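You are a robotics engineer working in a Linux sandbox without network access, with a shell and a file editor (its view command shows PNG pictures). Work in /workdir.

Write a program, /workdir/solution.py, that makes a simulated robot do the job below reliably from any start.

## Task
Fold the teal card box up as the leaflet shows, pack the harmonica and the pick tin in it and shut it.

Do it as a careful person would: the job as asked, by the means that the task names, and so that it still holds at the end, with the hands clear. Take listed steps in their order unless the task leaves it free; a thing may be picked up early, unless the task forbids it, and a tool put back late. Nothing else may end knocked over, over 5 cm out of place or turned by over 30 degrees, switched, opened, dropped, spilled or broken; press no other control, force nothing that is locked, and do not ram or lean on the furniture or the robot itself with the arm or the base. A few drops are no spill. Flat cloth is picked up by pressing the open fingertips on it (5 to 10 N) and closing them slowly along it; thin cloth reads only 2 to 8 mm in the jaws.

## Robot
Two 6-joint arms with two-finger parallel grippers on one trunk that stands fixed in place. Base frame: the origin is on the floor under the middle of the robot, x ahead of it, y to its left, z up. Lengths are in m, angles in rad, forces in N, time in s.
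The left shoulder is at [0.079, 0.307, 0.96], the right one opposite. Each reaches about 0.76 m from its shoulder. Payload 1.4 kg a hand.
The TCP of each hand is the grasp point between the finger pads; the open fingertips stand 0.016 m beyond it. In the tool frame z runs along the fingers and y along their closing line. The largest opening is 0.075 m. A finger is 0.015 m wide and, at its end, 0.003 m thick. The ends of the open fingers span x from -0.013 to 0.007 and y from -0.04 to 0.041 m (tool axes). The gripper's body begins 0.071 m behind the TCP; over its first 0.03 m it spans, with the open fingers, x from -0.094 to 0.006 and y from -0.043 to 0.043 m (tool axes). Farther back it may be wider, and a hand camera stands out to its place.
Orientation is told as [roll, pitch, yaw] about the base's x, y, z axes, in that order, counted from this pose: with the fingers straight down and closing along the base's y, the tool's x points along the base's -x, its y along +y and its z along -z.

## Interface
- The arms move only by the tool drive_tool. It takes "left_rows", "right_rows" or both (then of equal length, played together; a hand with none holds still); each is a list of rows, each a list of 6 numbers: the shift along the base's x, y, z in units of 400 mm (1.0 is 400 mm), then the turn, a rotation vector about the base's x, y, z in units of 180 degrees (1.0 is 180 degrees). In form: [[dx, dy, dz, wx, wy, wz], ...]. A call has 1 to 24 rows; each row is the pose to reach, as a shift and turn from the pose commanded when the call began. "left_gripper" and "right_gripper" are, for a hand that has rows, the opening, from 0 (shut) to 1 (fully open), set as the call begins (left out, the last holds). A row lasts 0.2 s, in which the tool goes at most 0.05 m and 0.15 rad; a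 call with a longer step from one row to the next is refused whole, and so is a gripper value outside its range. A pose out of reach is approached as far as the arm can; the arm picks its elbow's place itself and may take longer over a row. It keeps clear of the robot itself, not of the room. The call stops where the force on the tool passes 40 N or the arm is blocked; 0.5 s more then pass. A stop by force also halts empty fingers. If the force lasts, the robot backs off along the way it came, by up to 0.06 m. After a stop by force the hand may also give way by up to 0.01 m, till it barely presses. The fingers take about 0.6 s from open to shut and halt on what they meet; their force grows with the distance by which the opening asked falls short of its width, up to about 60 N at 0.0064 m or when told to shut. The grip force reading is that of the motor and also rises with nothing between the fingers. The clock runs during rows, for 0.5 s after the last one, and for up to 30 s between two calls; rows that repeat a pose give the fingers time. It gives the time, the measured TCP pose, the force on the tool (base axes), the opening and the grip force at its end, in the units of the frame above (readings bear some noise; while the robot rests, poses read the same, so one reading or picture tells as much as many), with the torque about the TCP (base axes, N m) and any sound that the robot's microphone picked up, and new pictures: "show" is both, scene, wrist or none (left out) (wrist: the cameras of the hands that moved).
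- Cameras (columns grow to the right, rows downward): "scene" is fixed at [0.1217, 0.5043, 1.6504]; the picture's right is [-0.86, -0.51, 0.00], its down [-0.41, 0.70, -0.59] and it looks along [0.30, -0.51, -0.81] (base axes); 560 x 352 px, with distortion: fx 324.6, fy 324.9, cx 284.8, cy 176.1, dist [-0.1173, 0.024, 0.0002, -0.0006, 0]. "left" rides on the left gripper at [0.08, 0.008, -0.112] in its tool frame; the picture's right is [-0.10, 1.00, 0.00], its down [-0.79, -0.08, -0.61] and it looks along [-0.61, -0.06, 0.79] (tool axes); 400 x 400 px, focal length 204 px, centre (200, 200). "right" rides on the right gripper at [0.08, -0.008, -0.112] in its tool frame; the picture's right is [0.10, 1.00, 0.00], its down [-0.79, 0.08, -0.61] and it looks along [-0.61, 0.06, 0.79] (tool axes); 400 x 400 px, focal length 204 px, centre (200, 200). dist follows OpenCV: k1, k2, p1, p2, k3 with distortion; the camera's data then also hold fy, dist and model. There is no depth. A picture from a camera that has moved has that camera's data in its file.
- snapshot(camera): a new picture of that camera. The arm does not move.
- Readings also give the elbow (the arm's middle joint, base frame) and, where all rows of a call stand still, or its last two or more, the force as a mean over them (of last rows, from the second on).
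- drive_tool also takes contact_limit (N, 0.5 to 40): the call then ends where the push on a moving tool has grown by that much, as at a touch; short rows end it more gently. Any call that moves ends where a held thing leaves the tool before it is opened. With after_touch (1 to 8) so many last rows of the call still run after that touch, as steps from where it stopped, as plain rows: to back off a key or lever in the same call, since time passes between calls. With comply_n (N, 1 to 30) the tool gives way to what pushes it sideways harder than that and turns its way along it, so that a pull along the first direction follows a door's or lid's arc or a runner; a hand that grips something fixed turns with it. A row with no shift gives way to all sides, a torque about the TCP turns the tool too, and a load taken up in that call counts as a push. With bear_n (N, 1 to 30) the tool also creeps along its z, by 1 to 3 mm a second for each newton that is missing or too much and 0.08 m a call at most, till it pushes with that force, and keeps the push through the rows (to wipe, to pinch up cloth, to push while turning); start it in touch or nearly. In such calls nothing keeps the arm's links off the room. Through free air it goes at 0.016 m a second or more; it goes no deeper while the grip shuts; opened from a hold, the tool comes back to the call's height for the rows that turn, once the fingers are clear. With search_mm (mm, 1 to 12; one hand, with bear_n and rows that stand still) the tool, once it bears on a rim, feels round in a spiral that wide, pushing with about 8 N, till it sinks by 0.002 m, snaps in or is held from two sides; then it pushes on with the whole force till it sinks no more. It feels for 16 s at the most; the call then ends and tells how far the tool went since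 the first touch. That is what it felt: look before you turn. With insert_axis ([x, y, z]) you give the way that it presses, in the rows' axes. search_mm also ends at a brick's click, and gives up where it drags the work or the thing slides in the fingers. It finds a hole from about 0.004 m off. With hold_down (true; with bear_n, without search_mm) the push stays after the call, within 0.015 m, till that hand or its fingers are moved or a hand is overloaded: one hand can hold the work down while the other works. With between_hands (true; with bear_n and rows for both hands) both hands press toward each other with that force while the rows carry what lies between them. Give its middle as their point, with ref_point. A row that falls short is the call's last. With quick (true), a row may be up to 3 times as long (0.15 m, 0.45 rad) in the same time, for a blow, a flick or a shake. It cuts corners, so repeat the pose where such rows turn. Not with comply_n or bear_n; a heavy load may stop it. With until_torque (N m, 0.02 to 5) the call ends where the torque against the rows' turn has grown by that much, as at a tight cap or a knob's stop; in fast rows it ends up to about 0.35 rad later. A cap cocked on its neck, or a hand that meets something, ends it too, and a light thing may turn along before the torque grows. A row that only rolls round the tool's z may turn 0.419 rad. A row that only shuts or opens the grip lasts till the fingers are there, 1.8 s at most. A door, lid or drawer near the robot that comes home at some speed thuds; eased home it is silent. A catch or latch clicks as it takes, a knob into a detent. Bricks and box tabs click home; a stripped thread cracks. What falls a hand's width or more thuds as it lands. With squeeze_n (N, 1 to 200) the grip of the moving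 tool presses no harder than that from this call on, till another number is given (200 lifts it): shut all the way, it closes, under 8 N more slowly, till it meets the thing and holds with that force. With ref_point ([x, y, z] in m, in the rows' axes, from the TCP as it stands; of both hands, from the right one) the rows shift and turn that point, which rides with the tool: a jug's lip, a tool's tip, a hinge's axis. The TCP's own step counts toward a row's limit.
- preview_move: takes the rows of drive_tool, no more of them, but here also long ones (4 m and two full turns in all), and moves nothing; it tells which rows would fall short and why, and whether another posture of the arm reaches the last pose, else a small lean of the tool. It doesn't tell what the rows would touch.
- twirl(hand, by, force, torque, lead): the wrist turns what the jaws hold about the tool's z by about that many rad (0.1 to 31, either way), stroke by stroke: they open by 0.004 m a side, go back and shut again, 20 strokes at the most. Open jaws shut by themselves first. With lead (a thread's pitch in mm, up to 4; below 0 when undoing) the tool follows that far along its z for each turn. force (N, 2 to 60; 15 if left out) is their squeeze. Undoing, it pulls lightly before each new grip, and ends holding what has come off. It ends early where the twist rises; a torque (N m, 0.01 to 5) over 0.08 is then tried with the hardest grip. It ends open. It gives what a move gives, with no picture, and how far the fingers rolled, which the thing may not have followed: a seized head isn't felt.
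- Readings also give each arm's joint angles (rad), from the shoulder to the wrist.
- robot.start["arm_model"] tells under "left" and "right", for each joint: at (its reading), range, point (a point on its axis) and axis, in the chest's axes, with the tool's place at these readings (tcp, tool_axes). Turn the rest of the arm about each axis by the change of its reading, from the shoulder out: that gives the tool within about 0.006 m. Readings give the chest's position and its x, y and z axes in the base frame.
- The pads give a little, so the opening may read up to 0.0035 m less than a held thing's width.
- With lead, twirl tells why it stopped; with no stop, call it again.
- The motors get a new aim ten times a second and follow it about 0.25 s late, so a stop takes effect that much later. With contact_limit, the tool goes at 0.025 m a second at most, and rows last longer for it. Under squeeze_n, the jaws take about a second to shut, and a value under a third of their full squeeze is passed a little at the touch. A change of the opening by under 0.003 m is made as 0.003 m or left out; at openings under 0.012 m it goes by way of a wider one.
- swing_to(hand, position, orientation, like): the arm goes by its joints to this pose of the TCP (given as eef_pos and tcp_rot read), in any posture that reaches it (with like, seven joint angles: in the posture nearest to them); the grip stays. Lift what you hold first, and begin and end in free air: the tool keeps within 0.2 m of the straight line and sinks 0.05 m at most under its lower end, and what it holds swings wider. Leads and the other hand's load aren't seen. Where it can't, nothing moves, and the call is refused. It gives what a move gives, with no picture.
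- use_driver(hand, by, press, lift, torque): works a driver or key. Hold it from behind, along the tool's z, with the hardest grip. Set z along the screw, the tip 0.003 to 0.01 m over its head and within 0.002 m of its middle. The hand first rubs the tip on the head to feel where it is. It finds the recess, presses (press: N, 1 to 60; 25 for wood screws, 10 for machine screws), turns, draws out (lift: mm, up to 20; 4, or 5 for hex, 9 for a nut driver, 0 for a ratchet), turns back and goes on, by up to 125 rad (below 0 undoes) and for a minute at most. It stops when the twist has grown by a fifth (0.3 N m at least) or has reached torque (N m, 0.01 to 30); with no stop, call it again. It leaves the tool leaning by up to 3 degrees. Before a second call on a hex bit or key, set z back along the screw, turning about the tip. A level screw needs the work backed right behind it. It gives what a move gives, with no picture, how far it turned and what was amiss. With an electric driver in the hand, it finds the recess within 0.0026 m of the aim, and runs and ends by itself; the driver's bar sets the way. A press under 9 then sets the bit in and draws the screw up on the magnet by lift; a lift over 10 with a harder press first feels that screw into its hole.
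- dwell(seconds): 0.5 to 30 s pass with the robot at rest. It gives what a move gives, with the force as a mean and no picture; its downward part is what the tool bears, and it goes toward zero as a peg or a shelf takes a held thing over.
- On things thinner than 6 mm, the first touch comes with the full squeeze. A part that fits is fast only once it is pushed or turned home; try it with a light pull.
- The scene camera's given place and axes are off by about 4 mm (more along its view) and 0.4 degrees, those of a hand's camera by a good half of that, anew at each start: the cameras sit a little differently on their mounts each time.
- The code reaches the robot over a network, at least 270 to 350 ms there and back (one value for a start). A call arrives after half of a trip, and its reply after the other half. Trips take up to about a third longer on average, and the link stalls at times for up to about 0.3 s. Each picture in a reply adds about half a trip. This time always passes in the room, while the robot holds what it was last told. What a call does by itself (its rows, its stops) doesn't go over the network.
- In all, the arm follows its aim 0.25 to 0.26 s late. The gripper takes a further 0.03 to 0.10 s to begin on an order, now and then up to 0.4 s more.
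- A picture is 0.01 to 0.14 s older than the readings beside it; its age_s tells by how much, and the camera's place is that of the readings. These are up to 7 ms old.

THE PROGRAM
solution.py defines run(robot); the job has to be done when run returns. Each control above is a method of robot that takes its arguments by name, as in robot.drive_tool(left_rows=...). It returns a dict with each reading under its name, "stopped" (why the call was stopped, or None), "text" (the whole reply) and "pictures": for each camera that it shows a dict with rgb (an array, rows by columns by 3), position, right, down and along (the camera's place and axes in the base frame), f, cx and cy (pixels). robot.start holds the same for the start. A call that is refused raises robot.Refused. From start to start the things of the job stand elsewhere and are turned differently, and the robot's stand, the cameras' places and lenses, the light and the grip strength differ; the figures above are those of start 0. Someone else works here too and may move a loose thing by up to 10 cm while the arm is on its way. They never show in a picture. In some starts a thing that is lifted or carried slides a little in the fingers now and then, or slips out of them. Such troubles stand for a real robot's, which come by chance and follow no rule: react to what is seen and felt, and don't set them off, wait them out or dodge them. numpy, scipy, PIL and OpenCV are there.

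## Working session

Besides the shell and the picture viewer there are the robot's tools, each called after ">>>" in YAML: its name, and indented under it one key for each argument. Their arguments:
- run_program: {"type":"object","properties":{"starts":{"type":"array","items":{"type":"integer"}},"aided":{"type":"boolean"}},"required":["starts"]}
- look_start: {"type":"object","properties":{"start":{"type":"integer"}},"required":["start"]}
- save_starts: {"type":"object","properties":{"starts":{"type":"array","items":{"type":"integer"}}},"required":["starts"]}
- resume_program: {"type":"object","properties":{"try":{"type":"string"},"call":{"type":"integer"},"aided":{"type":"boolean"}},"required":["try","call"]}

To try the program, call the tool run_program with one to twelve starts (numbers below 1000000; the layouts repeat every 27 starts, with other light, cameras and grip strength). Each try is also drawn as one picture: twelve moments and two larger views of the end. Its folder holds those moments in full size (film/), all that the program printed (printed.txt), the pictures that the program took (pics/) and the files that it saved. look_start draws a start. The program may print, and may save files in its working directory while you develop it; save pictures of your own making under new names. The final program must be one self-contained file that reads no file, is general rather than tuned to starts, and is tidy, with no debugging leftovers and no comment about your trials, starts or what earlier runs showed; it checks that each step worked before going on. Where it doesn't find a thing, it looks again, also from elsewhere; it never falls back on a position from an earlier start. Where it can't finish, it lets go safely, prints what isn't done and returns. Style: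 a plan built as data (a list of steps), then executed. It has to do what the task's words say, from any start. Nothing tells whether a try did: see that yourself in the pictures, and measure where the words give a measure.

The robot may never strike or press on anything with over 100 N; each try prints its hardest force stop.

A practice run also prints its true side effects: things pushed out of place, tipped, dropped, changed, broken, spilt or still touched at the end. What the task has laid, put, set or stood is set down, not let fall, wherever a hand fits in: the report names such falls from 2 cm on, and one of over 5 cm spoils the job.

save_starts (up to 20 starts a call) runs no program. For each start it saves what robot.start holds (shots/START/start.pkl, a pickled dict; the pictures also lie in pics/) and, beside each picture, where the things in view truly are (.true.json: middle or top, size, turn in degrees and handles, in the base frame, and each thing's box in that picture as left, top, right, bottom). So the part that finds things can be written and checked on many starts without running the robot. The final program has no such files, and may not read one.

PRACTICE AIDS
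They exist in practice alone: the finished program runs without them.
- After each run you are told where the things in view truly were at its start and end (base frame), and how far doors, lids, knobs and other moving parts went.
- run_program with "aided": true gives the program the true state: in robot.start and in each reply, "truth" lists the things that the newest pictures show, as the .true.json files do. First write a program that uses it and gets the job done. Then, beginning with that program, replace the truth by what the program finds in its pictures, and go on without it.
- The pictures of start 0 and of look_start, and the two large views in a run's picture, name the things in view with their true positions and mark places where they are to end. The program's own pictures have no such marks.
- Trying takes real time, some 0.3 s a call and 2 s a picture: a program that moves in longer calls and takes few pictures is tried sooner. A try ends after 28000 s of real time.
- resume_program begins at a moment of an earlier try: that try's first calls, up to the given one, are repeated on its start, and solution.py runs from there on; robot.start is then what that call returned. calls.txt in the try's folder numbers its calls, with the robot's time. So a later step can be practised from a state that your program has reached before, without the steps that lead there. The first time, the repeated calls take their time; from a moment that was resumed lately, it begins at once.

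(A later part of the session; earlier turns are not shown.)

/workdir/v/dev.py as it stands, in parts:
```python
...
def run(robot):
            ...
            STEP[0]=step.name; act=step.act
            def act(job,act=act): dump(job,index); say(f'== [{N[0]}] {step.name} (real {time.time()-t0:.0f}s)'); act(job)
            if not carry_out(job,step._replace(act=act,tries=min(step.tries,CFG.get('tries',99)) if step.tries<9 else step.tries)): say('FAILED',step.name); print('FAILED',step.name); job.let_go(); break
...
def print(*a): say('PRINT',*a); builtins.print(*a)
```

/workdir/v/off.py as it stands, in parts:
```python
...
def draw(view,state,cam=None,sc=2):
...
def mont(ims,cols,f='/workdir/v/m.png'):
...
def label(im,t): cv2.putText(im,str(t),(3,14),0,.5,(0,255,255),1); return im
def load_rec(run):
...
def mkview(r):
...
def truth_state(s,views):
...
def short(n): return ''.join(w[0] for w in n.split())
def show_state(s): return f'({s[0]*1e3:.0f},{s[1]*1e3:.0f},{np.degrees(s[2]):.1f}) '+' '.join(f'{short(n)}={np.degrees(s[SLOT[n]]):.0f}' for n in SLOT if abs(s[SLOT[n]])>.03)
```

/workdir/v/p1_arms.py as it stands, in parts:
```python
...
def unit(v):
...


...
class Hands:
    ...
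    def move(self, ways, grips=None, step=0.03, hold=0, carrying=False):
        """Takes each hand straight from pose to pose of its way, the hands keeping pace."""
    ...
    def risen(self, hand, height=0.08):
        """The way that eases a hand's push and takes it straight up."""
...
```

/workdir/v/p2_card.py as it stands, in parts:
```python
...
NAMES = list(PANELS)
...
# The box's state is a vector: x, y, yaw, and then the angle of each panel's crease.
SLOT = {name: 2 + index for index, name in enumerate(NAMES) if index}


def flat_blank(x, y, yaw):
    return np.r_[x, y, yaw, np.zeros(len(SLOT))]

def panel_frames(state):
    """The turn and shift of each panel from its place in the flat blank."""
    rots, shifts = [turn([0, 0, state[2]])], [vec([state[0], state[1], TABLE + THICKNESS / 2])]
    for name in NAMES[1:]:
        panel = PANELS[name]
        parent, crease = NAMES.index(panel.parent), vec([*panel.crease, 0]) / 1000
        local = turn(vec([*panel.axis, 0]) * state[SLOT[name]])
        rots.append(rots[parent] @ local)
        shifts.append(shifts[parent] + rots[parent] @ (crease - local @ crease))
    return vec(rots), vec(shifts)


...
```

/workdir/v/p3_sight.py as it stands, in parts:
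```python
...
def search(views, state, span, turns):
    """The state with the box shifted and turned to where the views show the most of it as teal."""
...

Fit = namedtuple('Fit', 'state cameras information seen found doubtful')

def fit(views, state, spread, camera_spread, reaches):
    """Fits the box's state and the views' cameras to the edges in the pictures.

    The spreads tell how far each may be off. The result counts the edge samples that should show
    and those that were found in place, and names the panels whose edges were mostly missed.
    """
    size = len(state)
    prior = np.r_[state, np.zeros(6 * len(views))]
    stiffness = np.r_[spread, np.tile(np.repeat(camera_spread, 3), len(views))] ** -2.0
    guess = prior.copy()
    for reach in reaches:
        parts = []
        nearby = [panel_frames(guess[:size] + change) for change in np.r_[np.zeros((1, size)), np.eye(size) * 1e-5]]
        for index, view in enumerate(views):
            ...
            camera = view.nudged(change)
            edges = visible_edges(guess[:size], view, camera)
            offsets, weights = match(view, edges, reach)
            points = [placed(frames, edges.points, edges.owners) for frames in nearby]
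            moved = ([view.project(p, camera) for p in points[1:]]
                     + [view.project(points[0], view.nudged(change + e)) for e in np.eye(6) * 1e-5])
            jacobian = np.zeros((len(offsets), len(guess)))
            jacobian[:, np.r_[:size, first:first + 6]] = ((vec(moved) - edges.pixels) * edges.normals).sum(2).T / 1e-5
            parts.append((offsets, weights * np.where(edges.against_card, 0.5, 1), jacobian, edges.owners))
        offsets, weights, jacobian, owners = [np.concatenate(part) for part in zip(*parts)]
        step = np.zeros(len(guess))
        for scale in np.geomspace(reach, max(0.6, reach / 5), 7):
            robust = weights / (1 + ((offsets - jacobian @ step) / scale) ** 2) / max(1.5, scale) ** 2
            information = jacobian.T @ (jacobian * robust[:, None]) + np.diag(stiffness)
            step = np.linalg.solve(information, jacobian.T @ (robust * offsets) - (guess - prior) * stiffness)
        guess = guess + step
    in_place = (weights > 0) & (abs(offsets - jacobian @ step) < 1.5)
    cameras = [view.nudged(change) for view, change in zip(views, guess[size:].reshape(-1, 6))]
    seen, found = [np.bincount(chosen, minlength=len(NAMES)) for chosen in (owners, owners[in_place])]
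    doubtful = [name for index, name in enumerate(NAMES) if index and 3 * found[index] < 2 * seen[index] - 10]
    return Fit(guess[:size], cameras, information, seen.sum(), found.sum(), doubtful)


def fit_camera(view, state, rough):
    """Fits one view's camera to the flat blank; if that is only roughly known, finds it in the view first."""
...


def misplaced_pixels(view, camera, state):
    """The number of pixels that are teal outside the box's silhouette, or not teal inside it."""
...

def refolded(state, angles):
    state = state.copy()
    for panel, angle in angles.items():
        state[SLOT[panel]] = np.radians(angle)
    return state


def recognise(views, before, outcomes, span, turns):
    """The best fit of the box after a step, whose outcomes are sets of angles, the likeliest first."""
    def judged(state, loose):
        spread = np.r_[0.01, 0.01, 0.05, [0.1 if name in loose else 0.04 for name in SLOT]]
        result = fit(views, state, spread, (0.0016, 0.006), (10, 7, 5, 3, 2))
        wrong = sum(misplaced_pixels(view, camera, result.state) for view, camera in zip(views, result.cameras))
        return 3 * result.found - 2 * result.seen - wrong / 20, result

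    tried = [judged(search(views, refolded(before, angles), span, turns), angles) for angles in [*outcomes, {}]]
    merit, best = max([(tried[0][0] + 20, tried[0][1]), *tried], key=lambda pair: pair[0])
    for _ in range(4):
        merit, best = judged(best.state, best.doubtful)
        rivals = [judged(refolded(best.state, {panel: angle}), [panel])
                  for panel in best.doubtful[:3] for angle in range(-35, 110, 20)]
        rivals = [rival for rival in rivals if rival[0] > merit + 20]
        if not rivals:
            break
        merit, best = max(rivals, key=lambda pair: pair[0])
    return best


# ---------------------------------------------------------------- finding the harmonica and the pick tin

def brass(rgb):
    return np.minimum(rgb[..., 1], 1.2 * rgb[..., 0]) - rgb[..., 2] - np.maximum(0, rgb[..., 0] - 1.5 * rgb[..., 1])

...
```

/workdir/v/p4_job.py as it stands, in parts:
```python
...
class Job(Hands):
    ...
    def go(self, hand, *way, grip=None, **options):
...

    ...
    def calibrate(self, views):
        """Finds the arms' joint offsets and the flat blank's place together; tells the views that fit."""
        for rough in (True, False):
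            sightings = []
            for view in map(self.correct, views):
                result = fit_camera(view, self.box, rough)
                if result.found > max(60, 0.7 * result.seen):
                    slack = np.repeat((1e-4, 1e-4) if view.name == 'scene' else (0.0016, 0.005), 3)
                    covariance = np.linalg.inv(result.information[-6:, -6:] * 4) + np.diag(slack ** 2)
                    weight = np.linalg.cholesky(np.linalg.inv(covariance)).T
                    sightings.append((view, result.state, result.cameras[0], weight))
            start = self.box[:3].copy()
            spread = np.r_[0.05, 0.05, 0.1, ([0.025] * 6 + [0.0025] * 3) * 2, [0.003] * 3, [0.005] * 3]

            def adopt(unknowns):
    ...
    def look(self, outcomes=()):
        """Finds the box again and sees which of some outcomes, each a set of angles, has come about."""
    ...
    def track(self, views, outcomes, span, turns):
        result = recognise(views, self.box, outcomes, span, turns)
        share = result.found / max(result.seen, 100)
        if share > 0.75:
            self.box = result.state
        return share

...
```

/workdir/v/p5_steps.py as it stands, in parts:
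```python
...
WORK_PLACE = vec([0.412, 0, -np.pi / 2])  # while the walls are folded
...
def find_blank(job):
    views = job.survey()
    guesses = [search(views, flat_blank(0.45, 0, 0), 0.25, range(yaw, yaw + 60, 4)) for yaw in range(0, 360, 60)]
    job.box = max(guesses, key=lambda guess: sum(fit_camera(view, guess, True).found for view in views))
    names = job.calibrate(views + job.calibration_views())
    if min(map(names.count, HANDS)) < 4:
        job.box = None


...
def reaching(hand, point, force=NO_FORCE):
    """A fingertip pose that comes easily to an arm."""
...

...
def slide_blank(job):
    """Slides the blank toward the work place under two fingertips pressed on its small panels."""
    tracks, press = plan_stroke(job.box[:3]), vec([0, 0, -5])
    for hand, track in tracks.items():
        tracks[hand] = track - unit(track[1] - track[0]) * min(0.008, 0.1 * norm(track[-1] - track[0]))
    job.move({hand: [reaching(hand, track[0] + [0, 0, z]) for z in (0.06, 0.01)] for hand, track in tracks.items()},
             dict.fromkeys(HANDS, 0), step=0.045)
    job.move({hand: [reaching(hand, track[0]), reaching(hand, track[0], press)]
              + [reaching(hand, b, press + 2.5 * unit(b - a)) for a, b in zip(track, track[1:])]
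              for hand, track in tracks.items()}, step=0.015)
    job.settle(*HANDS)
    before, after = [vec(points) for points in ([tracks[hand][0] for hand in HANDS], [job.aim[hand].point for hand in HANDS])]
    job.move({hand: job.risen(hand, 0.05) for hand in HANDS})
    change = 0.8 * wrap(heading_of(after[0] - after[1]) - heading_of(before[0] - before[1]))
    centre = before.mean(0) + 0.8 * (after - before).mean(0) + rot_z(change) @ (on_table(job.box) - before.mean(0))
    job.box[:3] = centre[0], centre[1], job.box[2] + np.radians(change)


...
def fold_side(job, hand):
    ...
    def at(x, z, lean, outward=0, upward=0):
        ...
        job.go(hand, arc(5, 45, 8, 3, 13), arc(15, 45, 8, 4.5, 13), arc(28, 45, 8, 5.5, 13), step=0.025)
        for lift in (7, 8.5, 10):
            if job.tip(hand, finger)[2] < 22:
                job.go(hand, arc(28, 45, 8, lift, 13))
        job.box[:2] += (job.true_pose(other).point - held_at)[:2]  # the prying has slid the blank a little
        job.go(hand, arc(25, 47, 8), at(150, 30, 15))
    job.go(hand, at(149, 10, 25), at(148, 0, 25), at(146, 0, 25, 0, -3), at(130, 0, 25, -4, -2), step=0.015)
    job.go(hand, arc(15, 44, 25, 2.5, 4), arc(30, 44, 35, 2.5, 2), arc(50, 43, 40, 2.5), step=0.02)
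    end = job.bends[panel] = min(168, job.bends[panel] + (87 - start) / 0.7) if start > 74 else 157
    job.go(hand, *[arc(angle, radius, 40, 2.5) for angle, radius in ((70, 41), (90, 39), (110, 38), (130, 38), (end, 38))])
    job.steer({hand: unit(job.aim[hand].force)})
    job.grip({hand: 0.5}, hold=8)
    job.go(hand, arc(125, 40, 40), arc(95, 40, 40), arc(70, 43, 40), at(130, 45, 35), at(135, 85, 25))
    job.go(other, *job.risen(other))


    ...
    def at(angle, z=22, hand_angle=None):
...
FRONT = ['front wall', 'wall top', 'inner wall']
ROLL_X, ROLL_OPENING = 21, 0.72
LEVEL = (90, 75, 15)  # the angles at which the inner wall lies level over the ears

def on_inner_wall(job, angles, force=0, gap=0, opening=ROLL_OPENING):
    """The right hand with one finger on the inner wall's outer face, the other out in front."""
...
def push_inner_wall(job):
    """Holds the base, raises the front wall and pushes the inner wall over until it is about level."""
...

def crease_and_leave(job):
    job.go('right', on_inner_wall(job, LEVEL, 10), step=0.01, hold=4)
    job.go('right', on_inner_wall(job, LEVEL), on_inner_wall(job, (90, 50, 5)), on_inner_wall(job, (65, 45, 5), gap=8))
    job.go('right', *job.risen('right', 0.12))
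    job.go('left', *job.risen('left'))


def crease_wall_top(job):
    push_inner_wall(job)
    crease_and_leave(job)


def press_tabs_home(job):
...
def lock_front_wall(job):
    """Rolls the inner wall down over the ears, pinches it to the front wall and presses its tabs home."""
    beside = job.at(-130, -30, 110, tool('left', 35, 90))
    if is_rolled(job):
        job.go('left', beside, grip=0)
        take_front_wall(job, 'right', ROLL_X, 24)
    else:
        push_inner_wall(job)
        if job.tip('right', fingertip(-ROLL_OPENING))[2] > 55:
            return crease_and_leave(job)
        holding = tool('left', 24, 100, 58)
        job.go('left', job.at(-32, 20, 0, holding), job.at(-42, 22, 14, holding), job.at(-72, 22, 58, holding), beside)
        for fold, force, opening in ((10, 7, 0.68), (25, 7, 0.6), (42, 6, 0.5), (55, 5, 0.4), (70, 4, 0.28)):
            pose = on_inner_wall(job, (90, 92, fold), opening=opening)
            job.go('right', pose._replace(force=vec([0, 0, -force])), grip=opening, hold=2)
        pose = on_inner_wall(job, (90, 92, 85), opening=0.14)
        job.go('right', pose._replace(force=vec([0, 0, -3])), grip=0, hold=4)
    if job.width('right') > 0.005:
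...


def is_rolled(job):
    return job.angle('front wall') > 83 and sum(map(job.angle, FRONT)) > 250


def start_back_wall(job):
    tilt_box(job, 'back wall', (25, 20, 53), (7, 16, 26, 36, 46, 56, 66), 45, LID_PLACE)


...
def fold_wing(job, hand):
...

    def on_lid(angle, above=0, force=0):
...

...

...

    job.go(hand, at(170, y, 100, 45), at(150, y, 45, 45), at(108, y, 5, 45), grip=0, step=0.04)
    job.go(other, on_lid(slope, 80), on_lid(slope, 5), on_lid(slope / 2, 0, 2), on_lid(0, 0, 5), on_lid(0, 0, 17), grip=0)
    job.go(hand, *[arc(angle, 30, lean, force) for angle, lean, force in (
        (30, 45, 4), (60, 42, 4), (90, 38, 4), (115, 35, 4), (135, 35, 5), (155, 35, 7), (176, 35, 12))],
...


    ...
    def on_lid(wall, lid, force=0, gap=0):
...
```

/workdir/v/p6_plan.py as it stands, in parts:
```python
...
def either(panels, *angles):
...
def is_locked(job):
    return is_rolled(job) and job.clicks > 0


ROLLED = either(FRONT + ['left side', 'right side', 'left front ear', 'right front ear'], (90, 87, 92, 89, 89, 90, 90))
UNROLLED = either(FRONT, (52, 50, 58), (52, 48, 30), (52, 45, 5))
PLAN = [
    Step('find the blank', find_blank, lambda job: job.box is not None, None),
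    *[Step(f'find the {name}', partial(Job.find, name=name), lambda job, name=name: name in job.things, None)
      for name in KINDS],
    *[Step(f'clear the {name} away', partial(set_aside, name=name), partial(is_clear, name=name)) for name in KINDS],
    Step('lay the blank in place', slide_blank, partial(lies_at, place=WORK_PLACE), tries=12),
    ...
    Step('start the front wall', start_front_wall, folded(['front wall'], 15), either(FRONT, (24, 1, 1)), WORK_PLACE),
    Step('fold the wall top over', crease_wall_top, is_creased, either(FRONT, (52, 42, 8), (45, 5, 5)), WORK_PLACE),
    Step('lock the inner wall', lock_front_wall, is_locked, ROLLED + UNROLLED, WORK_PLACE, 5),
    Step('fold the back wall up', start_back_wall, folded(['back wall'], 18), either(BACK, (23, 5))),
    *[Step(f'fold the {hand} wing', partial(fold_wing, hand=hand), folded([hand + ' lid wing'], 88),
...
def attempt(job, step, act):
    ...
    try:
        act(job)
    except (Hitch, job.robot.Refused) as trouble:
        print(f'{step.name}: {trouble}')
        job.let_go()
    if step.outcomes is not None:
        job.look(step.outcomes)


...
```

View /workdir/v/m.png

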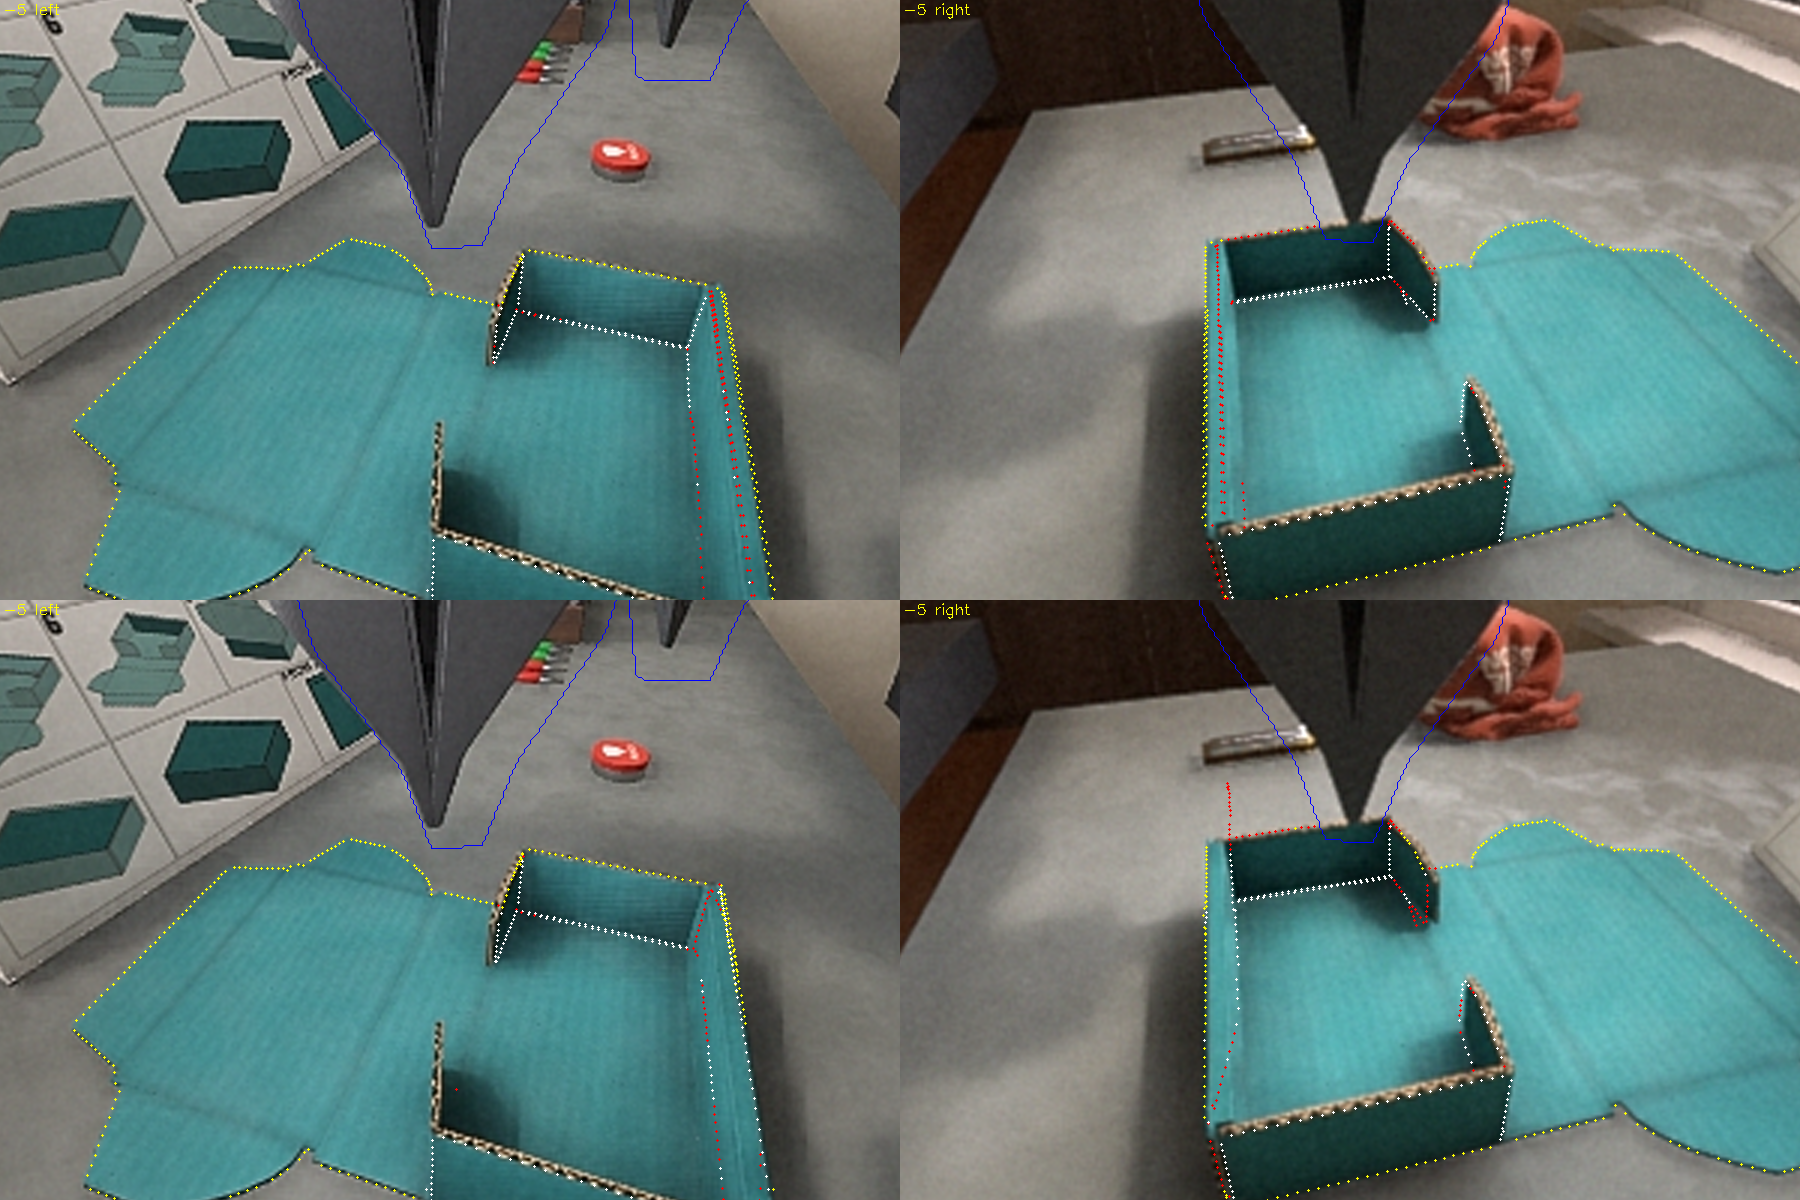

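```bash
cd /workdir; sed -n '/== \[213\]/,/== \[237\]/p' runs/077_start24/log.txt | cut -c1-140; echo; grep -B8 -A8 "^#115" runs/077_start24/log.txt | cut -c1-150; echo; grep -B4 -A7 "^#57" runs/077_start13/log.txt | cut -c1-170
```

```text
== [213] fold the left wing (real 656s)
#214 462s l -109,170,10 aim -108,168,5 f 0,0,0 w0.0 | 
#215 466s r 3,138,5 aim -5,142,1 f 0,0,-17 w0.0 | 
#216 470s l -54,166,1 aim -52,168,4 f 1,0,-12 w0.0 | 
#217 473s l -135,150,117 aim -135,148,120 f 0,0,0 w0.0 | 
#218 476s r 2,136,112 aim -5,136,123 f 0,0,0 w0.0 | 
#219 479s l -91,60,178 aim -90,59,180 f 0,0,0 w0.0 | r 95,4,173 aim 90,1,180 f 0,0,0 w0.0 | 
   TRUE (356,-5,-91.0) rs=89 ls=89 rfe=90 lfe=90 rbe=84 lbe=83 fw=90 wt=81 iw=98 l=3 llw=94  
   err (4.8,3.2,0.4) rfe-6 lfe-10 wt+10 iw-11 [2.0s] share 0.88
== [221] fold the right wing (real 676s)
#222 485s r 114,171,4 aim 108,168,5 f 0,0,0 w0.0 | 
#223 489s l -3,130,-3 aim 5,142,1 f 0,0,-17 w0.0 | 
#224 493s r 113,170,2 aim 52,168,4 f -1,0,-12 w0.0 | 
#225 496s r 140,151,110 aim 135,148,120 f 0,0,0 w0.0 | 
#226 499s l 5,136,115 aim 5,137,119 f 0,0,0 w0.0 | 
#227 502s l -89,60,179 aim -91,59,180 f 0,0,0 w0.0 | r 95,4,174 aim 90,1,180 f 0,0,0 w0.0 | 
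   TRUE (357,-6,-91.0) rs=89 ls=89 rfe=90 lfe=90 rbe=84 lbe=83 fw=90 wt=81 iw=98 bw=20 l=3 llw=94  
   err (4.9,3.9,0.6) rfe-6 lfe-10 fw-3 wt+11 iw-11 [2.0s] share 0.87
== [229] fold the right wing (real 699s)
#230 508s r 115,171,4 aim 108,168,5 f 0,0,0 w0.0 | 
#231 512s l -3,131,-3 aim 5,142,1 f 0,0,-17 w0.0 | 
#232 516s r 114,169,2 aim 52,168,4 f -1,0,-12 w0.0 | 
#233 519s r 140,151,111 aim 135,148,120 f 0,0,0 w0.0 | 
#234 522s l 4,138,113 aim 5,137,118 f 0,0,0 w0.0 | 
#235 525s l -89,61,178 aim -90,59,180 f 0,0,0 w0.0 | r 94,3,174 aim 90,1,180 f 0,0,0 w0.0 | 
   TRUE (358,-6,-91.0) rs=89 ls=89 rfe=90 lfe=90 rbe=84 lbe=83 fw=90 wt=81 iw=98 l=3 rlw=13 llw=94  
   err (4.8,2.6,0.3) rfe-7 lfe-10 fw-3 wt+11 iw-12 [2.1s] share 0.87
== [237] fold the right wing (real 721s)

#107 187s l -93,-89,23 aim -95,-89,22 f 0,0,0 w45.2 | 
#108 188s l -73,-89,23 aim -76,-87,22 f 0,0,0 w4.6 | 
#109 193s l -68,-23,22 aim -71,-22,22 f 0,0,0 w4.6 | 
#110 196s l -68,-24,22 aim -71,-22,22 f 0,0,0 w2.0 | 
#111 199s l -53,-51,23 aim -53,-52,22 f 0,0,0 w11.0 | 
#112 200s l -54,-53,77 aim -53,-52,80 f 0,0,0 w30.2 | 
#113 204s l -92,89,25 aim -94,89,22 f 0,0,0 w45.2 | 
#114 206s l -93,88,24 aim -94,89,22 f 0,0,0 w6.4 | 
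#115 208s l -74,84,19 aim -71,22,22 f 0,0,0 w5.2 |  stopped in row 7 (right hand): the force on the tool passed its limit at 40 N (the readings are fr
#116 213s l -67,24,24 aim -71,22,22 f 0,0,0 w5.2 | r 51,-1,3 aim 50,0,0 f 0,0,-14 w0.0 | 
#117 216s l -68,23,23 aim -71,22,22 f 0,0,0 w2.0 | 
#118 219s l -51,52,21 aim -53,52,22 f 0,0,0 w11.0 | 
#119 220s l -53,50,76 aim -53,52,80 f 0,0,0 w30.2 | 
#120 222s r 53,-1,72 aim 50,0,80 f 0,0,0 w0.0 | 
#121 225s l -86,64,176 aim -87,64,180 f 0,0,0 w0.0 | r 94,-1,172 aim 90,-4,180 f 0,0,0 w0.0 | 
   TRUE (410,-2,271.0) rs=83 ls=83 rfe=-5 lfe=84 rbe=-5 lbe=83  
   err (5.4,2.9,0.9) [0.8s] share 0.95

   TRUE (462,68,92.0)   
   err (-10.7,2.3,0.0) [0.3s] share 1.00
== [55] lay the blank in place (real 154s)
#56 90s l 109,-89,13 aim 109,-88,10 f 0,0,0 w0.0 | r -105,86,13 aim -105,87,10 f 0,0,0 w0.0 | 
#57 91s l 108,-87,2 aim 95,-25,0 f -1,2,-5 w0.0 | r -103,84,8 aim -171,-44,0 f -1,-2,-5 w0.0 |  stopped in row 3 (left hand): the force on the tool passed its limit at 40
#58 95s l 98,-28,0 aim 95,-25,0 f -1,2,-5 w0.0 | r -167,-37,5 aim -171,-44,0 f -1,-2,-5 w0.0 | 
#59 97s l 101,-27,47 aim 98,-28,50 f 0,0,0 w0.0 | r -168,-33,43 aim -167,-37,50 f 0,0,0 w0.0 | 
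#60 100s l 56,-78,180 aim 56,-77,180 f 0,0,0 w0.0 | r -60,79,179 aim -57,75,180 f 0,0,0 w0.0 | 
   TRUE (487,43,123.0)   
   err (-10.1,3.4,0.4) [0.4s] share 1.00
== [62] lay the blank in place (real 178s)
#63 104s l 48,-139,12 aim 48,-139,10 f 0,0,0 w0.0 | r -107,90,11 aim -106,87,10 f 0,0,0 w0.0 | 
```

```bash
cd /workdir; python3 - <<'E'
s=open('v/p3_sight.py').read()
s=s.replace("Fit = namedtuple('Fit', 'state cameras information seen found doubtful')","Fit = namedtuple('Fit', 'state cameras information merit share doubtful')")
s=s.replace("""    The spreads tell how far each may be off. The result counts the edge samples that should show
    and those that were found in place, and names the panels whose edges were mostly missed.
""","""    The spreads tell how far each may be off. The result weighs the edge samples found against those
    missed, gives the share of the outline that was found, and names the panels that fit badly.
""")
s=s.replace("""            parts.append((offsets, weights * np.where(edges.against_card, 0.5, 1), jacobian, edges.owners))
        offsets, weights, jacobian, owners = [np.concatenate(part) for part in zip(*parts)]
""","""            parts.append((offsets, weights, jacobian, edges.owners, edges.against_card))
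        offsets, weights, jacobian, owners, faint = [np.concatenate(part) for part in zip(*parts)]
        weights = weights * np.where(faint, 0.5, 1)
""")
s=s.replace("""    return Fit(guess[:size], cameras, information, seen.sum(), found.sum(), doubtful)
""","""    merit = np.where(in_place, 1, np.where(faint, -0.25, -2)).sum()
    return Fit(guess[:size], cameras, information, merit, in_place[~faint].sum() / max((~faint).sum(), 80), doubtful)
""")
old=s[s.index("def recognise"):s.index("# ---------------------------------------------------------------- finding the harmonica")]
s=s.replace(old,'''def recognise(views, before, outcomes, span, turns):
    """The best fit of the box after a step, whose outcomes are sets of angles, the likeliest first."""
    def judged(state, loose):
        fixed = LOCKED if is_standing(state) else {}
        spread = np.r_[0.01, 0.01, 0.05, [1e-4 if name in fixed else 0.1 if name in loose else 0.04 for name in SLOT]]
        result = fit(views, refolded(state, fixed), spread, (0.0016, 0.006), (10, 7, 5, 3, 2))
        wrong = sum(misplaced_pixels(view, camera, result.state) for view, camera in zip(views, result.cameras))
        return result._replace(merit=result.merit - wrong / 20,
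                               doubtful=[name for name in result.doubtful if name not in fixed])

    tried = [judged(search(views, refolded(before, angles), span, turns), angles) for angles in [*outcomes, {}]]
    best = max(tried, key=lambda result: result.merit + 20 * (result is tried[0]))
    for _ in range(4):
        best = judged(best.state, best.doubtful)
        suspects = sorted(best.doubtful, key=lambda name: not any(name in angles for angles in outcomes))
        rivals = [judged(refolded(best.state, {panel: angle}), [panel])
                  for panel in suspects[:2] if best.share > 0.5 for angle in range(-45, 100, 20)]
        rivals = [rival for rival in rivals if rival.merit > best.merit + 20]
        if not rivals:
            break
        best = max(rivals, key=lambda rival: rival.merit)
    return best


''')
old=s[s.index("def refolded"):s.index("def recognise")]
s=s.replace(old,'')
open('v/p3_sight.py','w').write(s)
s=open('v/p2_card.py').read()
s=s.replace('''def panel_frames(state):''',old+'''def is_standing(state):
    """Whether the front wall stands upright, which it only does with the inner wall locked."""
    return state[SLOT['front wall']] > np.radians(80)


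def panel_frames(state):''')
s=s.replace('''for index, name in enumerate(NAMES) if index}
''','''for index, name in enumerate(NAMES) if index}
LOCKED = {'left side': 89, 'right side': 89, 'left front ear': 90, 'right front ear': 90,
          'front wall': 89.5, 'wall top': 87, 'inner wall': 92}
''')
open('v/p2_card.py','w').write(s)
s=open('v/p4_job.py').read()
s=s.replace("if result.found > max(60, 0.7 * result.seen):","if result.share > 0.7:")
s=s.replace("""        share = result.found / max(result.seen, 100)
        if share > 0.75:
            self.box = result.state
        return share""","""        if result.share > 0.75:
            self.box = result.state
        return result.share""")
open('v/p4_job.py','w').write(s)
s=open('v/p5_steps.py').read()
s=s.replace("fit_camera(view, guess, True).found","fit_camera(view, guess, True).merit")
old=s[s.index("def is_rolled"):s.index("def start_back_wall")]
s=s.replace(old,'').replace("if is_rolled(job):","if is_standing(job.box):")
s=s.replace("""    job.go(hand, at(170, y, 100, 45), at(150, y, 45, 45), at(108, y, 5, 45), grip=0, step=0.04)
    job.go(other, on_lid(slope, 80), on_lid(slope, 5), on_lid(slope / 2, 0, 2), on_lid(0, 0, 5), on_lid(0, 0, 17), grip=0)
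""","""    job.go(hand, at(170, y, 100, 45), at(150, y, 45, 45), at(106, y, 5, 45), grip=0, step=0.04)
    job.go(other, on_lid(slope, 80), on_lid(slope, 5), grip=0)
    job.move({other: [on_lid(slope / 2, 0, 2), on_lid(0, 0, 5), on_lid(0, 0, 17)],
              hand: [at(100, y, 6, 45), at(100, y, 8, 45, (-side * 2, 0, 0.5))]}, step=0.02)
""")
s=s.replace("""    job.move({hand: [reaching(hand, track[0]), reaching(hand, track[0], press)]
              + [reaching(hand, b, press + 2.5 * unit(b - a)) for a, b in zip(track, track[1:])]
""","""    job.move({hand: [reaching(hand, track[0], press)] for hand, track in tracks.items()}, step=0.007)
    job.move({hand: [reaching(hand, b, press + 2.5 * unit(b - a)) for a, b in zip(track, track[1:])]
""")
open('v/p5_steps.py','w').write(s)
s=open('v/p6_plan.py').read()
s=s.replace("return is_rolled(job) and","return is_standing(job.box) and")
old=s[s.index("ROLLED = "):s.index("PLAN = [")]
s=s.replace(old,'').replace("is_locked, ROLLED + UNROLLED, WORK_PLACE, 5),","is_locked,\n         [LOCKED, *either(FRONT, (52, 40, 8), (52, 42, 30), (52, 52, 58))], WORK_PLACE, 5),")
open('v/p6_plan.py','w').write(s)
E
cat > v/t7.py <<'E'
exec(open('/workdir/v/off.py').read())
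# t7.py runs... : regression of recognise
OUT={p.name:p.outcomes for p in PLAN}; OUT['roll the front wall over']=OUT['lock the inner wall']
for run in sys.argv[1:]:
    V,T=load_rec(run); last=None; tr=None; tt=0; lo=1
    for i,t in enumerate(T):
        views=[mkview(V[n]) for n in t['ns']]; s=t['prior'].copy()
        if last is not None: s[3:]=last[3:]
        tr=truth_state(np.r_[s[:3],s[3:] if tr is None else tr[3:]],views); t0=time.time()
        if 'lay' in t['step'] or 'clear' in t['step']: continue
        if abs(tr[:2]-s[:2]).max()>.07: break
        r=recognise(views,s,OUT[t['step']] if t['loose'] else (),*t['args'][0]); d=r.state-tr; last=r.state; t0=time.time()-t0; tt+=t0; lo=min(lo,r.share)
        d[SLOT['inner wall']]+=d[SLOT['wall top']]; d[SLOT['wall top']]/=4
        bad=[f'{short(n)}{np.degrees(d[SLOT[n]]):+.0f}' for n in SLOT if abs(d[SLOT[n]])>.11]
        if bad or r.share<.85 or t0>8: print(run,i,t['step'][:20],*bad,f'share {r.share:.2f}',[short(n) for n in r.doubtful],f'{t0:.1f}s',flush=True)
    print(run,'n',len(T),f'time {tt:.0f} lowest share {lo:.2f}',flush=True)
E
export OMP_NUM_THREADS=1 OPENBLAS_NUM_THREADS=1
(python3 v/t7.py 077_start2 077_start13 077_start24 071_start25 > /tmp/a.txt 2>&1 &  python3 v/t7.py 077_start7 077_start18 077_start0 071_start1/ > /tmp/b.txt 2>&1; wait); cat /tmp/a.txt /tmp/b.txt | cut -c1-150
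```

```text
077_start2 8 fold the wall top ov share 0.96 ['wt'] 8.7s
077_start2 9 lock the inner wall iw+115 share 0.94 [] 3.5s
077_start2 n 14 time 29 lowest share 0.93
077_start13 18 fold the lid flap bw+14 share 0.95 [] 1.5s
077_start13 22 shut the lid rbe-7 share 0.89 [] 1.9s
077_start13 n 23 time 19 lowest share 0.88
077_start24 10 fold the wall top ov share 0.96 ['wt'] 8.9s
077_start24 13 fold the back wall u bw+21 share 0.95 [] 0.7s
077_start24 14 fold the left wing bw+19 share 0.93 [] 1.1s
077_start24 15 fold the right wing rlw+8 share 0.95 [] 1.1s
077_start24 n 18 time 24 lowest share 0.93
071_start25 9 roll the front wall  iw+123 share 0.99 [] 3.6s
071_start25 n 15 time 10 lowest share 0.95
077_start7 n 14 time 17 lowest share 0.94
077_start18 9 fold the wall top ov share 0.97 ['wt'] 8.5s
077_start18 14 fold the lid flap bw+13 share 0.91 [] 1.7s
077_start18 n 19 time 25 lowest share 0.87
077_start0 13 fold the lid flap bw+14 share 0.97 [] 1.8s
077_start0 n 18 time 20 lowest share 0.90
Traceback (most recent call last):
  File "/workdir/v/t7.py", line 5, in <module>
    V,T=load_rec(run); last=None; tr=None; tt=0; lo=1
        ~~~~~~~~^^^^^
  File "<string>", line 22, in load_rec
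NotADirectoryError: [Errno 20] Not a directory: '/workdir/runs/071_start1/state_67.pkl/rec.pkl'
```

```bash
cd /workdir; cat > v/t2.py <<'E'
exec(open('/workdir/v/off.py').read())
OUT={p.name:p.outcomes for p in PLAN}; OUT['roll the front wall over']=OUT['lock the inner wall']
V,T=load_rec(sys.argv[1]); ims=[]
for i in map(int,sys.argv[2:]):
    t=T[i]; views=[mkview(V[n]) for n in t['ns']]; s=truth_state(t['prior'],views); s[:3]=t['result'][:3]
    for s in (s,recognise(views,t['prior'],OUT[t['step']],*t['args'][0]).state):
        r=fit(views,s,np.r_[.01,.01,.05,np.full(14,.03)],(.0016,.006),(10,5,3,2))
        print(i,t['step'],show_state(s),'\n   ',show_state(r.state),r.merit,r.share,[misplaced_pixels(v,c,r.state) for v,c in zip(views,r.cameras)])
        for v,c in zip(views,r.cameras): ims.append(label(draw(v,r.state,c,2)[280:800,50:750],f'{i} {v.name}'))
mont(ims,2)
E
python3 v/t2.py 077_start2 9
```

```text
9 lock the inner wall (411,1,-90.5) rs=84 ls=83 rfe=83 lfe=84 rbe=84 lbe=84 fw=53 wt=34 iw=28 
    (411,1,-90.5) rs=82 ls=83 rfe=84 lfe=85 rbe=87 lbe=84 fw=52 wt=33 iw=27 764.5 0.9310344827586207 [np.uint64(2653), np.uint64(1618)]
9 lock the inner wall (411,1,-90.5) rs=82 ls=82 rfe=85 lfe=87 rbe=86 lbe=89 fw=50 wt=53 iw=70 
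    (411,1,-90.5) rs=82 ls=82 rfe=85 lfe=87 rbe=87 lbe=89 fw=50 wt=53 iw=70 769.5 0.9389587073608617 [np.uint64(2377), np.uint64(1701)]
```

View /workdir/v/m.png

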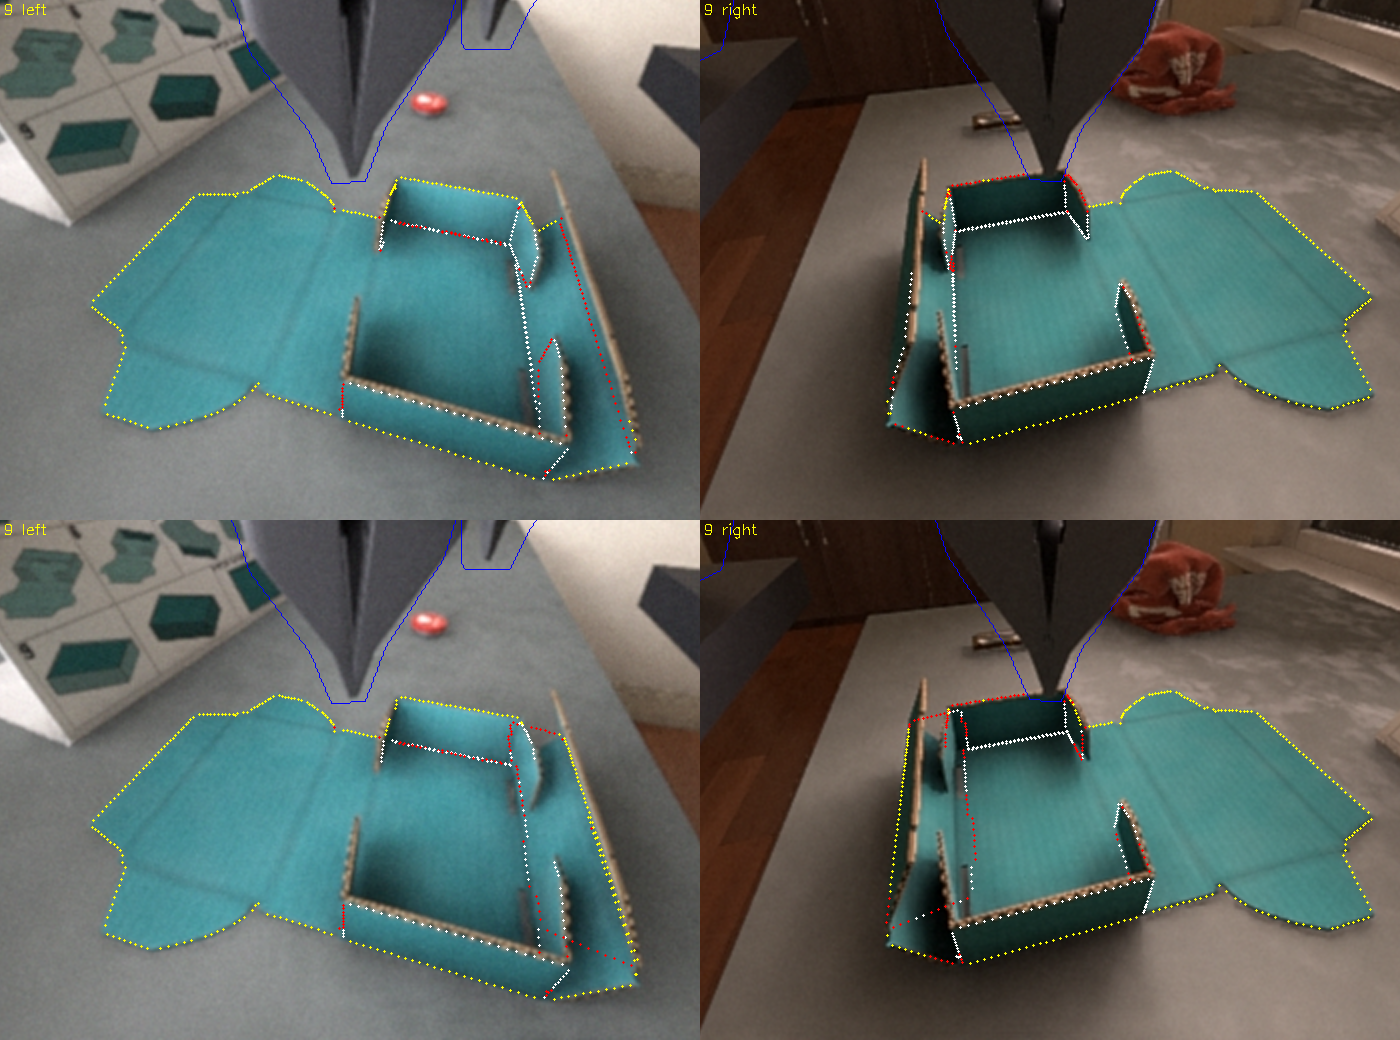

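```bash
cd /workdir; python3 - <<'E'
s=open('v/p5_steps.py').read()
s=s.replace("""def crease_and_leave(job):
    job.go('right', on_inner_wall(job, LEVEL, 10), step=0.01, hold=4)""","""def crease_and_leave(job):
    \"\"\"Presses the wall top's crease in and lets the wall spring back; tells how it may then stand.\"\"\"
    job.go('right', on_inner_wall(job, LEVEL, 13), step=0.01, hold=4)""")
s=s.replace("""    job.go('left', *job.risen('left'))


def crease_wall_top(job):
    push_inner_wall(job)
    crease_and_leave(job)
""","""    job.go('left', *job.risen('left'))
    return CREASED


def crease_wall_top(job):
    push_inner_wall(job)
    return crease_and_leave(job)
""")
s=s.replace("LEVEL = (90, 75, 15)","CREASED = [dict(zip(FRONT, angles)) for angles in ((52, 42, 8), (52, 38, 28), (45, 5, 5))]\nLEVEL = (90, 75, 15)")
s=s.replace("if start > 74 else 157","if start > 74 else 160")
open('v/p5_steps.py','w').write(s)
s=open('v/p6_plan.py').read()
s=s.replace("is_creased, either(FRONT, (52, 42, 8), (45, 5, 5)), WORK_PLACE","is_creased, CREASED, WORK_PLACE")
s=s.replace("[LOCKED, *either(FRONT, (52, 40, 8), (52, 42, 30), (52, 52, 58))]","[LOCKED, *CREASED, *either(FRONT, (52, 52, 58))]")
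s=s.replace("""    try:
        act(job)
    except""","""    outcomes = step.outcomes
    try:
        outcomes = act(job) or outcomes
    except""").replace("""    if step.outcomes is not None:
        job.look(step.outcomes)""","""    if outcomes is not None:
        job.look(outcomes)""")
open('v/p6_plan.py','w').write(s)
s=open('v/dev.py').read()
s=s.replace("(real {time.time()-t0:.0f}s)'); act(job)","(real {time.time()-t0:.0f}s)'); return act(job)")
open('v/dev.py','w').write(s)
E
for s in 0 13 18; do awk '/== .*pack the harm/{p=1} p' runs/077_start$s/log.txt | grep -E 'SPOT|!!|==|stopped|TRUE' | cut -c1-150; done; awk '/== .*shut the lid/{p=1} p' runs/077_start18/log.txt | cut -c1-140
```

```text
== [228] pack the harmonica (real 716s)
   SPOT #231 harmonica 0.59 at 439,278 0 true 439,275,760 0.0 tilt 0
   SPOT #238 harmonica 0.71 at 373,22 115 true 370,23,763 -65.0 tilt 0
   TRUE (357,1,-90.0) rs=89 ls=89 rfe=90 rbe=85 lbe=85 wt=87 iw=92 bw=39 lf=59 rlw=94 llw=93  
== [241] pack the pick tin (real 745s)
   SPOT #244 pick tin 1.04 at 481,-376 0 true 477,-379,759 -96.0 tilt 0
   SPOT #251 pick tin 1.28 at 353,-40 0 true 348,-42,762 -36.0 tilt 0
   TRUE (357,1,-90.0) rs=89 ls=89 rfe=90 rbe=85 lbe=85 fw=89 wt=87 iw=92 lf=59 rlw=94 llw=93  
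== [254] turn the box (real 773s)
   TRUE (382,-21,0.0) rs=89 rfe=90 lfe=90 rbe=85 fw=89 wt=86 iw=93 bw=38 lf=59 rlw=94 llw=93  
== [265] shut the lid (real 798s)
  !! {'hands': '12@2/3'}
  !! {'hands': '14@0/2'}
  !! {'hands': '15@0/2'}
  !! {'hands': '14@0/2'}
  !! {'hands': '12@0/2'}
  !! {'hands': '17@0/4'}
  !! {'hands': '22@4/5'}
  !! {'hands': '19@0/9'}
   TRUE (383,-27,-0.0) rs=89 rfe=90 lfe=90 rbe=89 fw=89 wt=86 iw=93 bw=87 l=93 lf=86 rlw=93 llw=92  
== [268] pack the harmonica (real 866s)
   SPOT #271 harmonica 0.53 at 398,289 43 true 412,285,760 -137.0 tilt 0
   SPOT #278 harmonica 0.74 at 368,11 116 true 380,13,763 116.0 tilt 0
   TRUE (367,-9,-89.0) rs=89 ls=89 rfe=90 rbe=85 lbe=85 wt=88 iw=91 bw=37 l=6 lf=56 rlw=93 llw=94  
== [281] pack the pick tin (real 908s)
   SPOT #284 pick tin 1.05 at 399,-278 0 true 411,-279,759 -109.0 tilt 0
   SPOT #291 pick tin 1.26 at 351,-52 0 true 363,-53,762 -62.0 tilt 0
   TRUE (367,-9,-89.0) rs=89 ls=89 rfe=90 rbe=85 lbe=85 fw=89 wt=88 iw=91 l=6 lf=56 rlw=93 llw=94  
== [294] turn the box (real 939s)
   TRUE (392,-22,0.0) rs=89 rfe=90 lfe=90 rbe=85 fw=89 wt=88 iw=92 bw=36 l=5 lf=56 rlw=93 llw=94  
== [305] shut the lid (real 970s)
  !! {'hands': '20@2/3'}
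  !! {'hands': '21@0/2'}
  !! {'hands': '6@2/3'}
  !! {'hands': '4@0/2'}
  !! {'hands': '2@0/2'}
  !! {'hands': '8@0/4'}
  !! {'hands': '17@4/5'}
  !! {'hands': '19@0/9'}
   TRUE (392,-25,0.0) rs=89 rfe=90 lfe=90 rbe=89 fw=89 wt=88 iw=92 bw=87 l=94 lf=86 rlw=92 llw=93  
== [227] pack the harmonica (real 713s)
   SPOT #230 harmonica 0.50 at 430,247 31 true 423,246,760 31.0 tilt 0
   SPOT #237 harmonica 0.73 at 373,22 115 true 362,20,763 -65.0 tilt 0
   TRUE (351,-4,-90.0) rs=89 ls=89 rfe=90 rbe=85 lbe=86 wt=86 iw=94 bw=38 lf=60 rlw=94 llw=94  
== [240] pack the pick tin (real 744s)
   SPOT #243 pick tin 1.03 at 434,-299 0 true 425,-299,759 -106.0 tilt 0
   SPOT #250 pick tin 1.26 at 353,-44 0 true 343,-49,762 -56.0 tilt 0
   TRUE (351,-4,-90.0) rs=89 ls=89 rfe=90 rbe=85 lbe=86 fw=89 wt=86 iw=94 lf=60 rlw=94 llw=94  
== [253] turn the box (real 770s)
   TRUE (375,-25,-1.0) rs=89 rfe=90 lfe=90 rbe=84 fw=89 wt=84 iw=95 bw=38 lf=60 rlw=94 llw=94  
== [264] shut the lid (real 801s)
  !! {'hands': '9@2/3'}
  !! {'hands': '8@0/2'}
  !! {'hands': '8@0/2'}
  !! {'hands': '5@0/2'}
  !! {'hands': '4@0/2'}
  !! {'hands': '11@0/4'}
   TRUE (376,-31,-2.0) rs=89 ls=89 rfe=90 lfe=90 rbe=89 lbe=89 fw=89 wt=84 iw=95 bw=87 l=94 lf=86 rlw=93 llw=93  
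== [264] shut the lid (real 801s)
#265 600s l 49,163,176 aim 50,164,180 f 0,0,0 w74.9 | r 86,-40,121 aim 86,-40,120 f 0,0,0 w0.0 | 
#266 603s r 91,-19,44 aim 86,-14,48 f 1,-0,-14 w0.0 | 
#267 605s l 51,159,64 aim 50,159,62 f 0,0,0 w74.9 | 
#268 607s l 48,57,117 aim 50,58,119 f 0,-1,0 w74.9 | 
#269 610s l 48,3,96 aim 50,4,96 f 0,-2,-2 w74.9 | 
#270 614s r 48,-51,119 aim 50,-50,122 f 0,0,0 w0.0 | 
#271 615s l 48,0,94 aim 50,2,94 f 0,-2,-2 w74.9 | r 50,-46,101 aim 50,-46,101 f 0,1,-2 w0.0 | 
#272 617s l 48,-5,92 aim 50,-0,91 f -0,-4,-2 w74.9 | r 50,-43,86 aim 50,-43,88 f 0,3,-2 w0.0 | 
#273 618s l 48,-5,92 aim 50,-0,91 f 0,-4,-1 w74.9 | 
#274 619s l 48,-6,94 aim 50,-0,91 f 0,-3,-1 w74.9 | 
  !! {'hands': '9@2/3'}
#275 621s l 48,-10,93 aim 50,-3,87 f 0,-6,-1 w74.9 | r 49,-34,79 aim 50,-36,77 f 0,5,-1 w0.0 | 
  !! {'hands': '8@0/2'}
#276 622s l 48,-10,93 aim 50,-3,87 f 0,-6,-1 w74.9 | 
  !! {'hands': '8@0/2'}
#277 623s l 48,-10,93 aim 50,-3,87 f 0,-6,-1 w74.9 | 
  !! {'hands': '5@0/2'}
#278 625s l 48,-16,88 aim 50,-8,79 f 0,-6,-1 w74.9 | r 49,-34,70 aim 50,-39,66 f 0,5,-0 w0.0 | 
  !! {'hands': '4@0/2'}
#279 626s l 49,-23,82 aim 50,-11,71 f 0,-6,-1 w74.9 | r 50,-37,60 aim 50,-42,54 f 0,5,-0 w0.0 | 
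  !! {'hands': '11@0/4'}
#280 628s l 49,-17,57 aim 50,-14,60 f 0,-1,-4 w74.9 | r 48,-75,60 aim 50,-75,66 f 0,0,0 w0.0 | 
#281 630s l 50,-18,51 aim 50,-15,50 f -0,-0,-3 w74.9 | r 82,-37,75 aim 84,-36,72 f 0,0,0 w0.0 | 
#282 632s l 50,-18,52 aim 50,-15,50 f 0,0,0 w74.9 | r 84,-39,44 aim 84,-36,48 f 0,0,-13 w0.0 | 
#283 634s r 81,-90,75 aim 84,-90,80 f 0,0,0 w0.0 | 
#284 637s l 50,66,115 aim 50,68,119 f 0,0,0 w74.9 | 
#285 639s l 48,93,165 aim 50,94,170 f 0,0,0 w74.9 | r 83,-89,166 aim 84,-90,170 f 0,0,0 w0.0 | 
#286 643s l 58,90,178 aim 59,91,180 f 0,0,0 w0.0 | r 1,-90,179 aim 1,-90,180 f 0,0,0 w0.0 | 
   TRUE (376,-31,-2.0) rs=89 ls=89 rfe=90 lfe=90 rbe=89 lbe=89 fw=89 wt=84 iw=95 bw=87 l=94 lf=86 rlw=93 llw=93  
   err (7.5,1.3,0.5) rs+3 ls+3 rfe-3 lfe-4 rbe-4 lbe-4 wt+7 iw-98 l-4 [5.1s] share 0.86
ALL DONE
PRINT ALL DONE
real 864s
```

```bash
cd /workdir; v/mk ""
```

```text
(no output)
```

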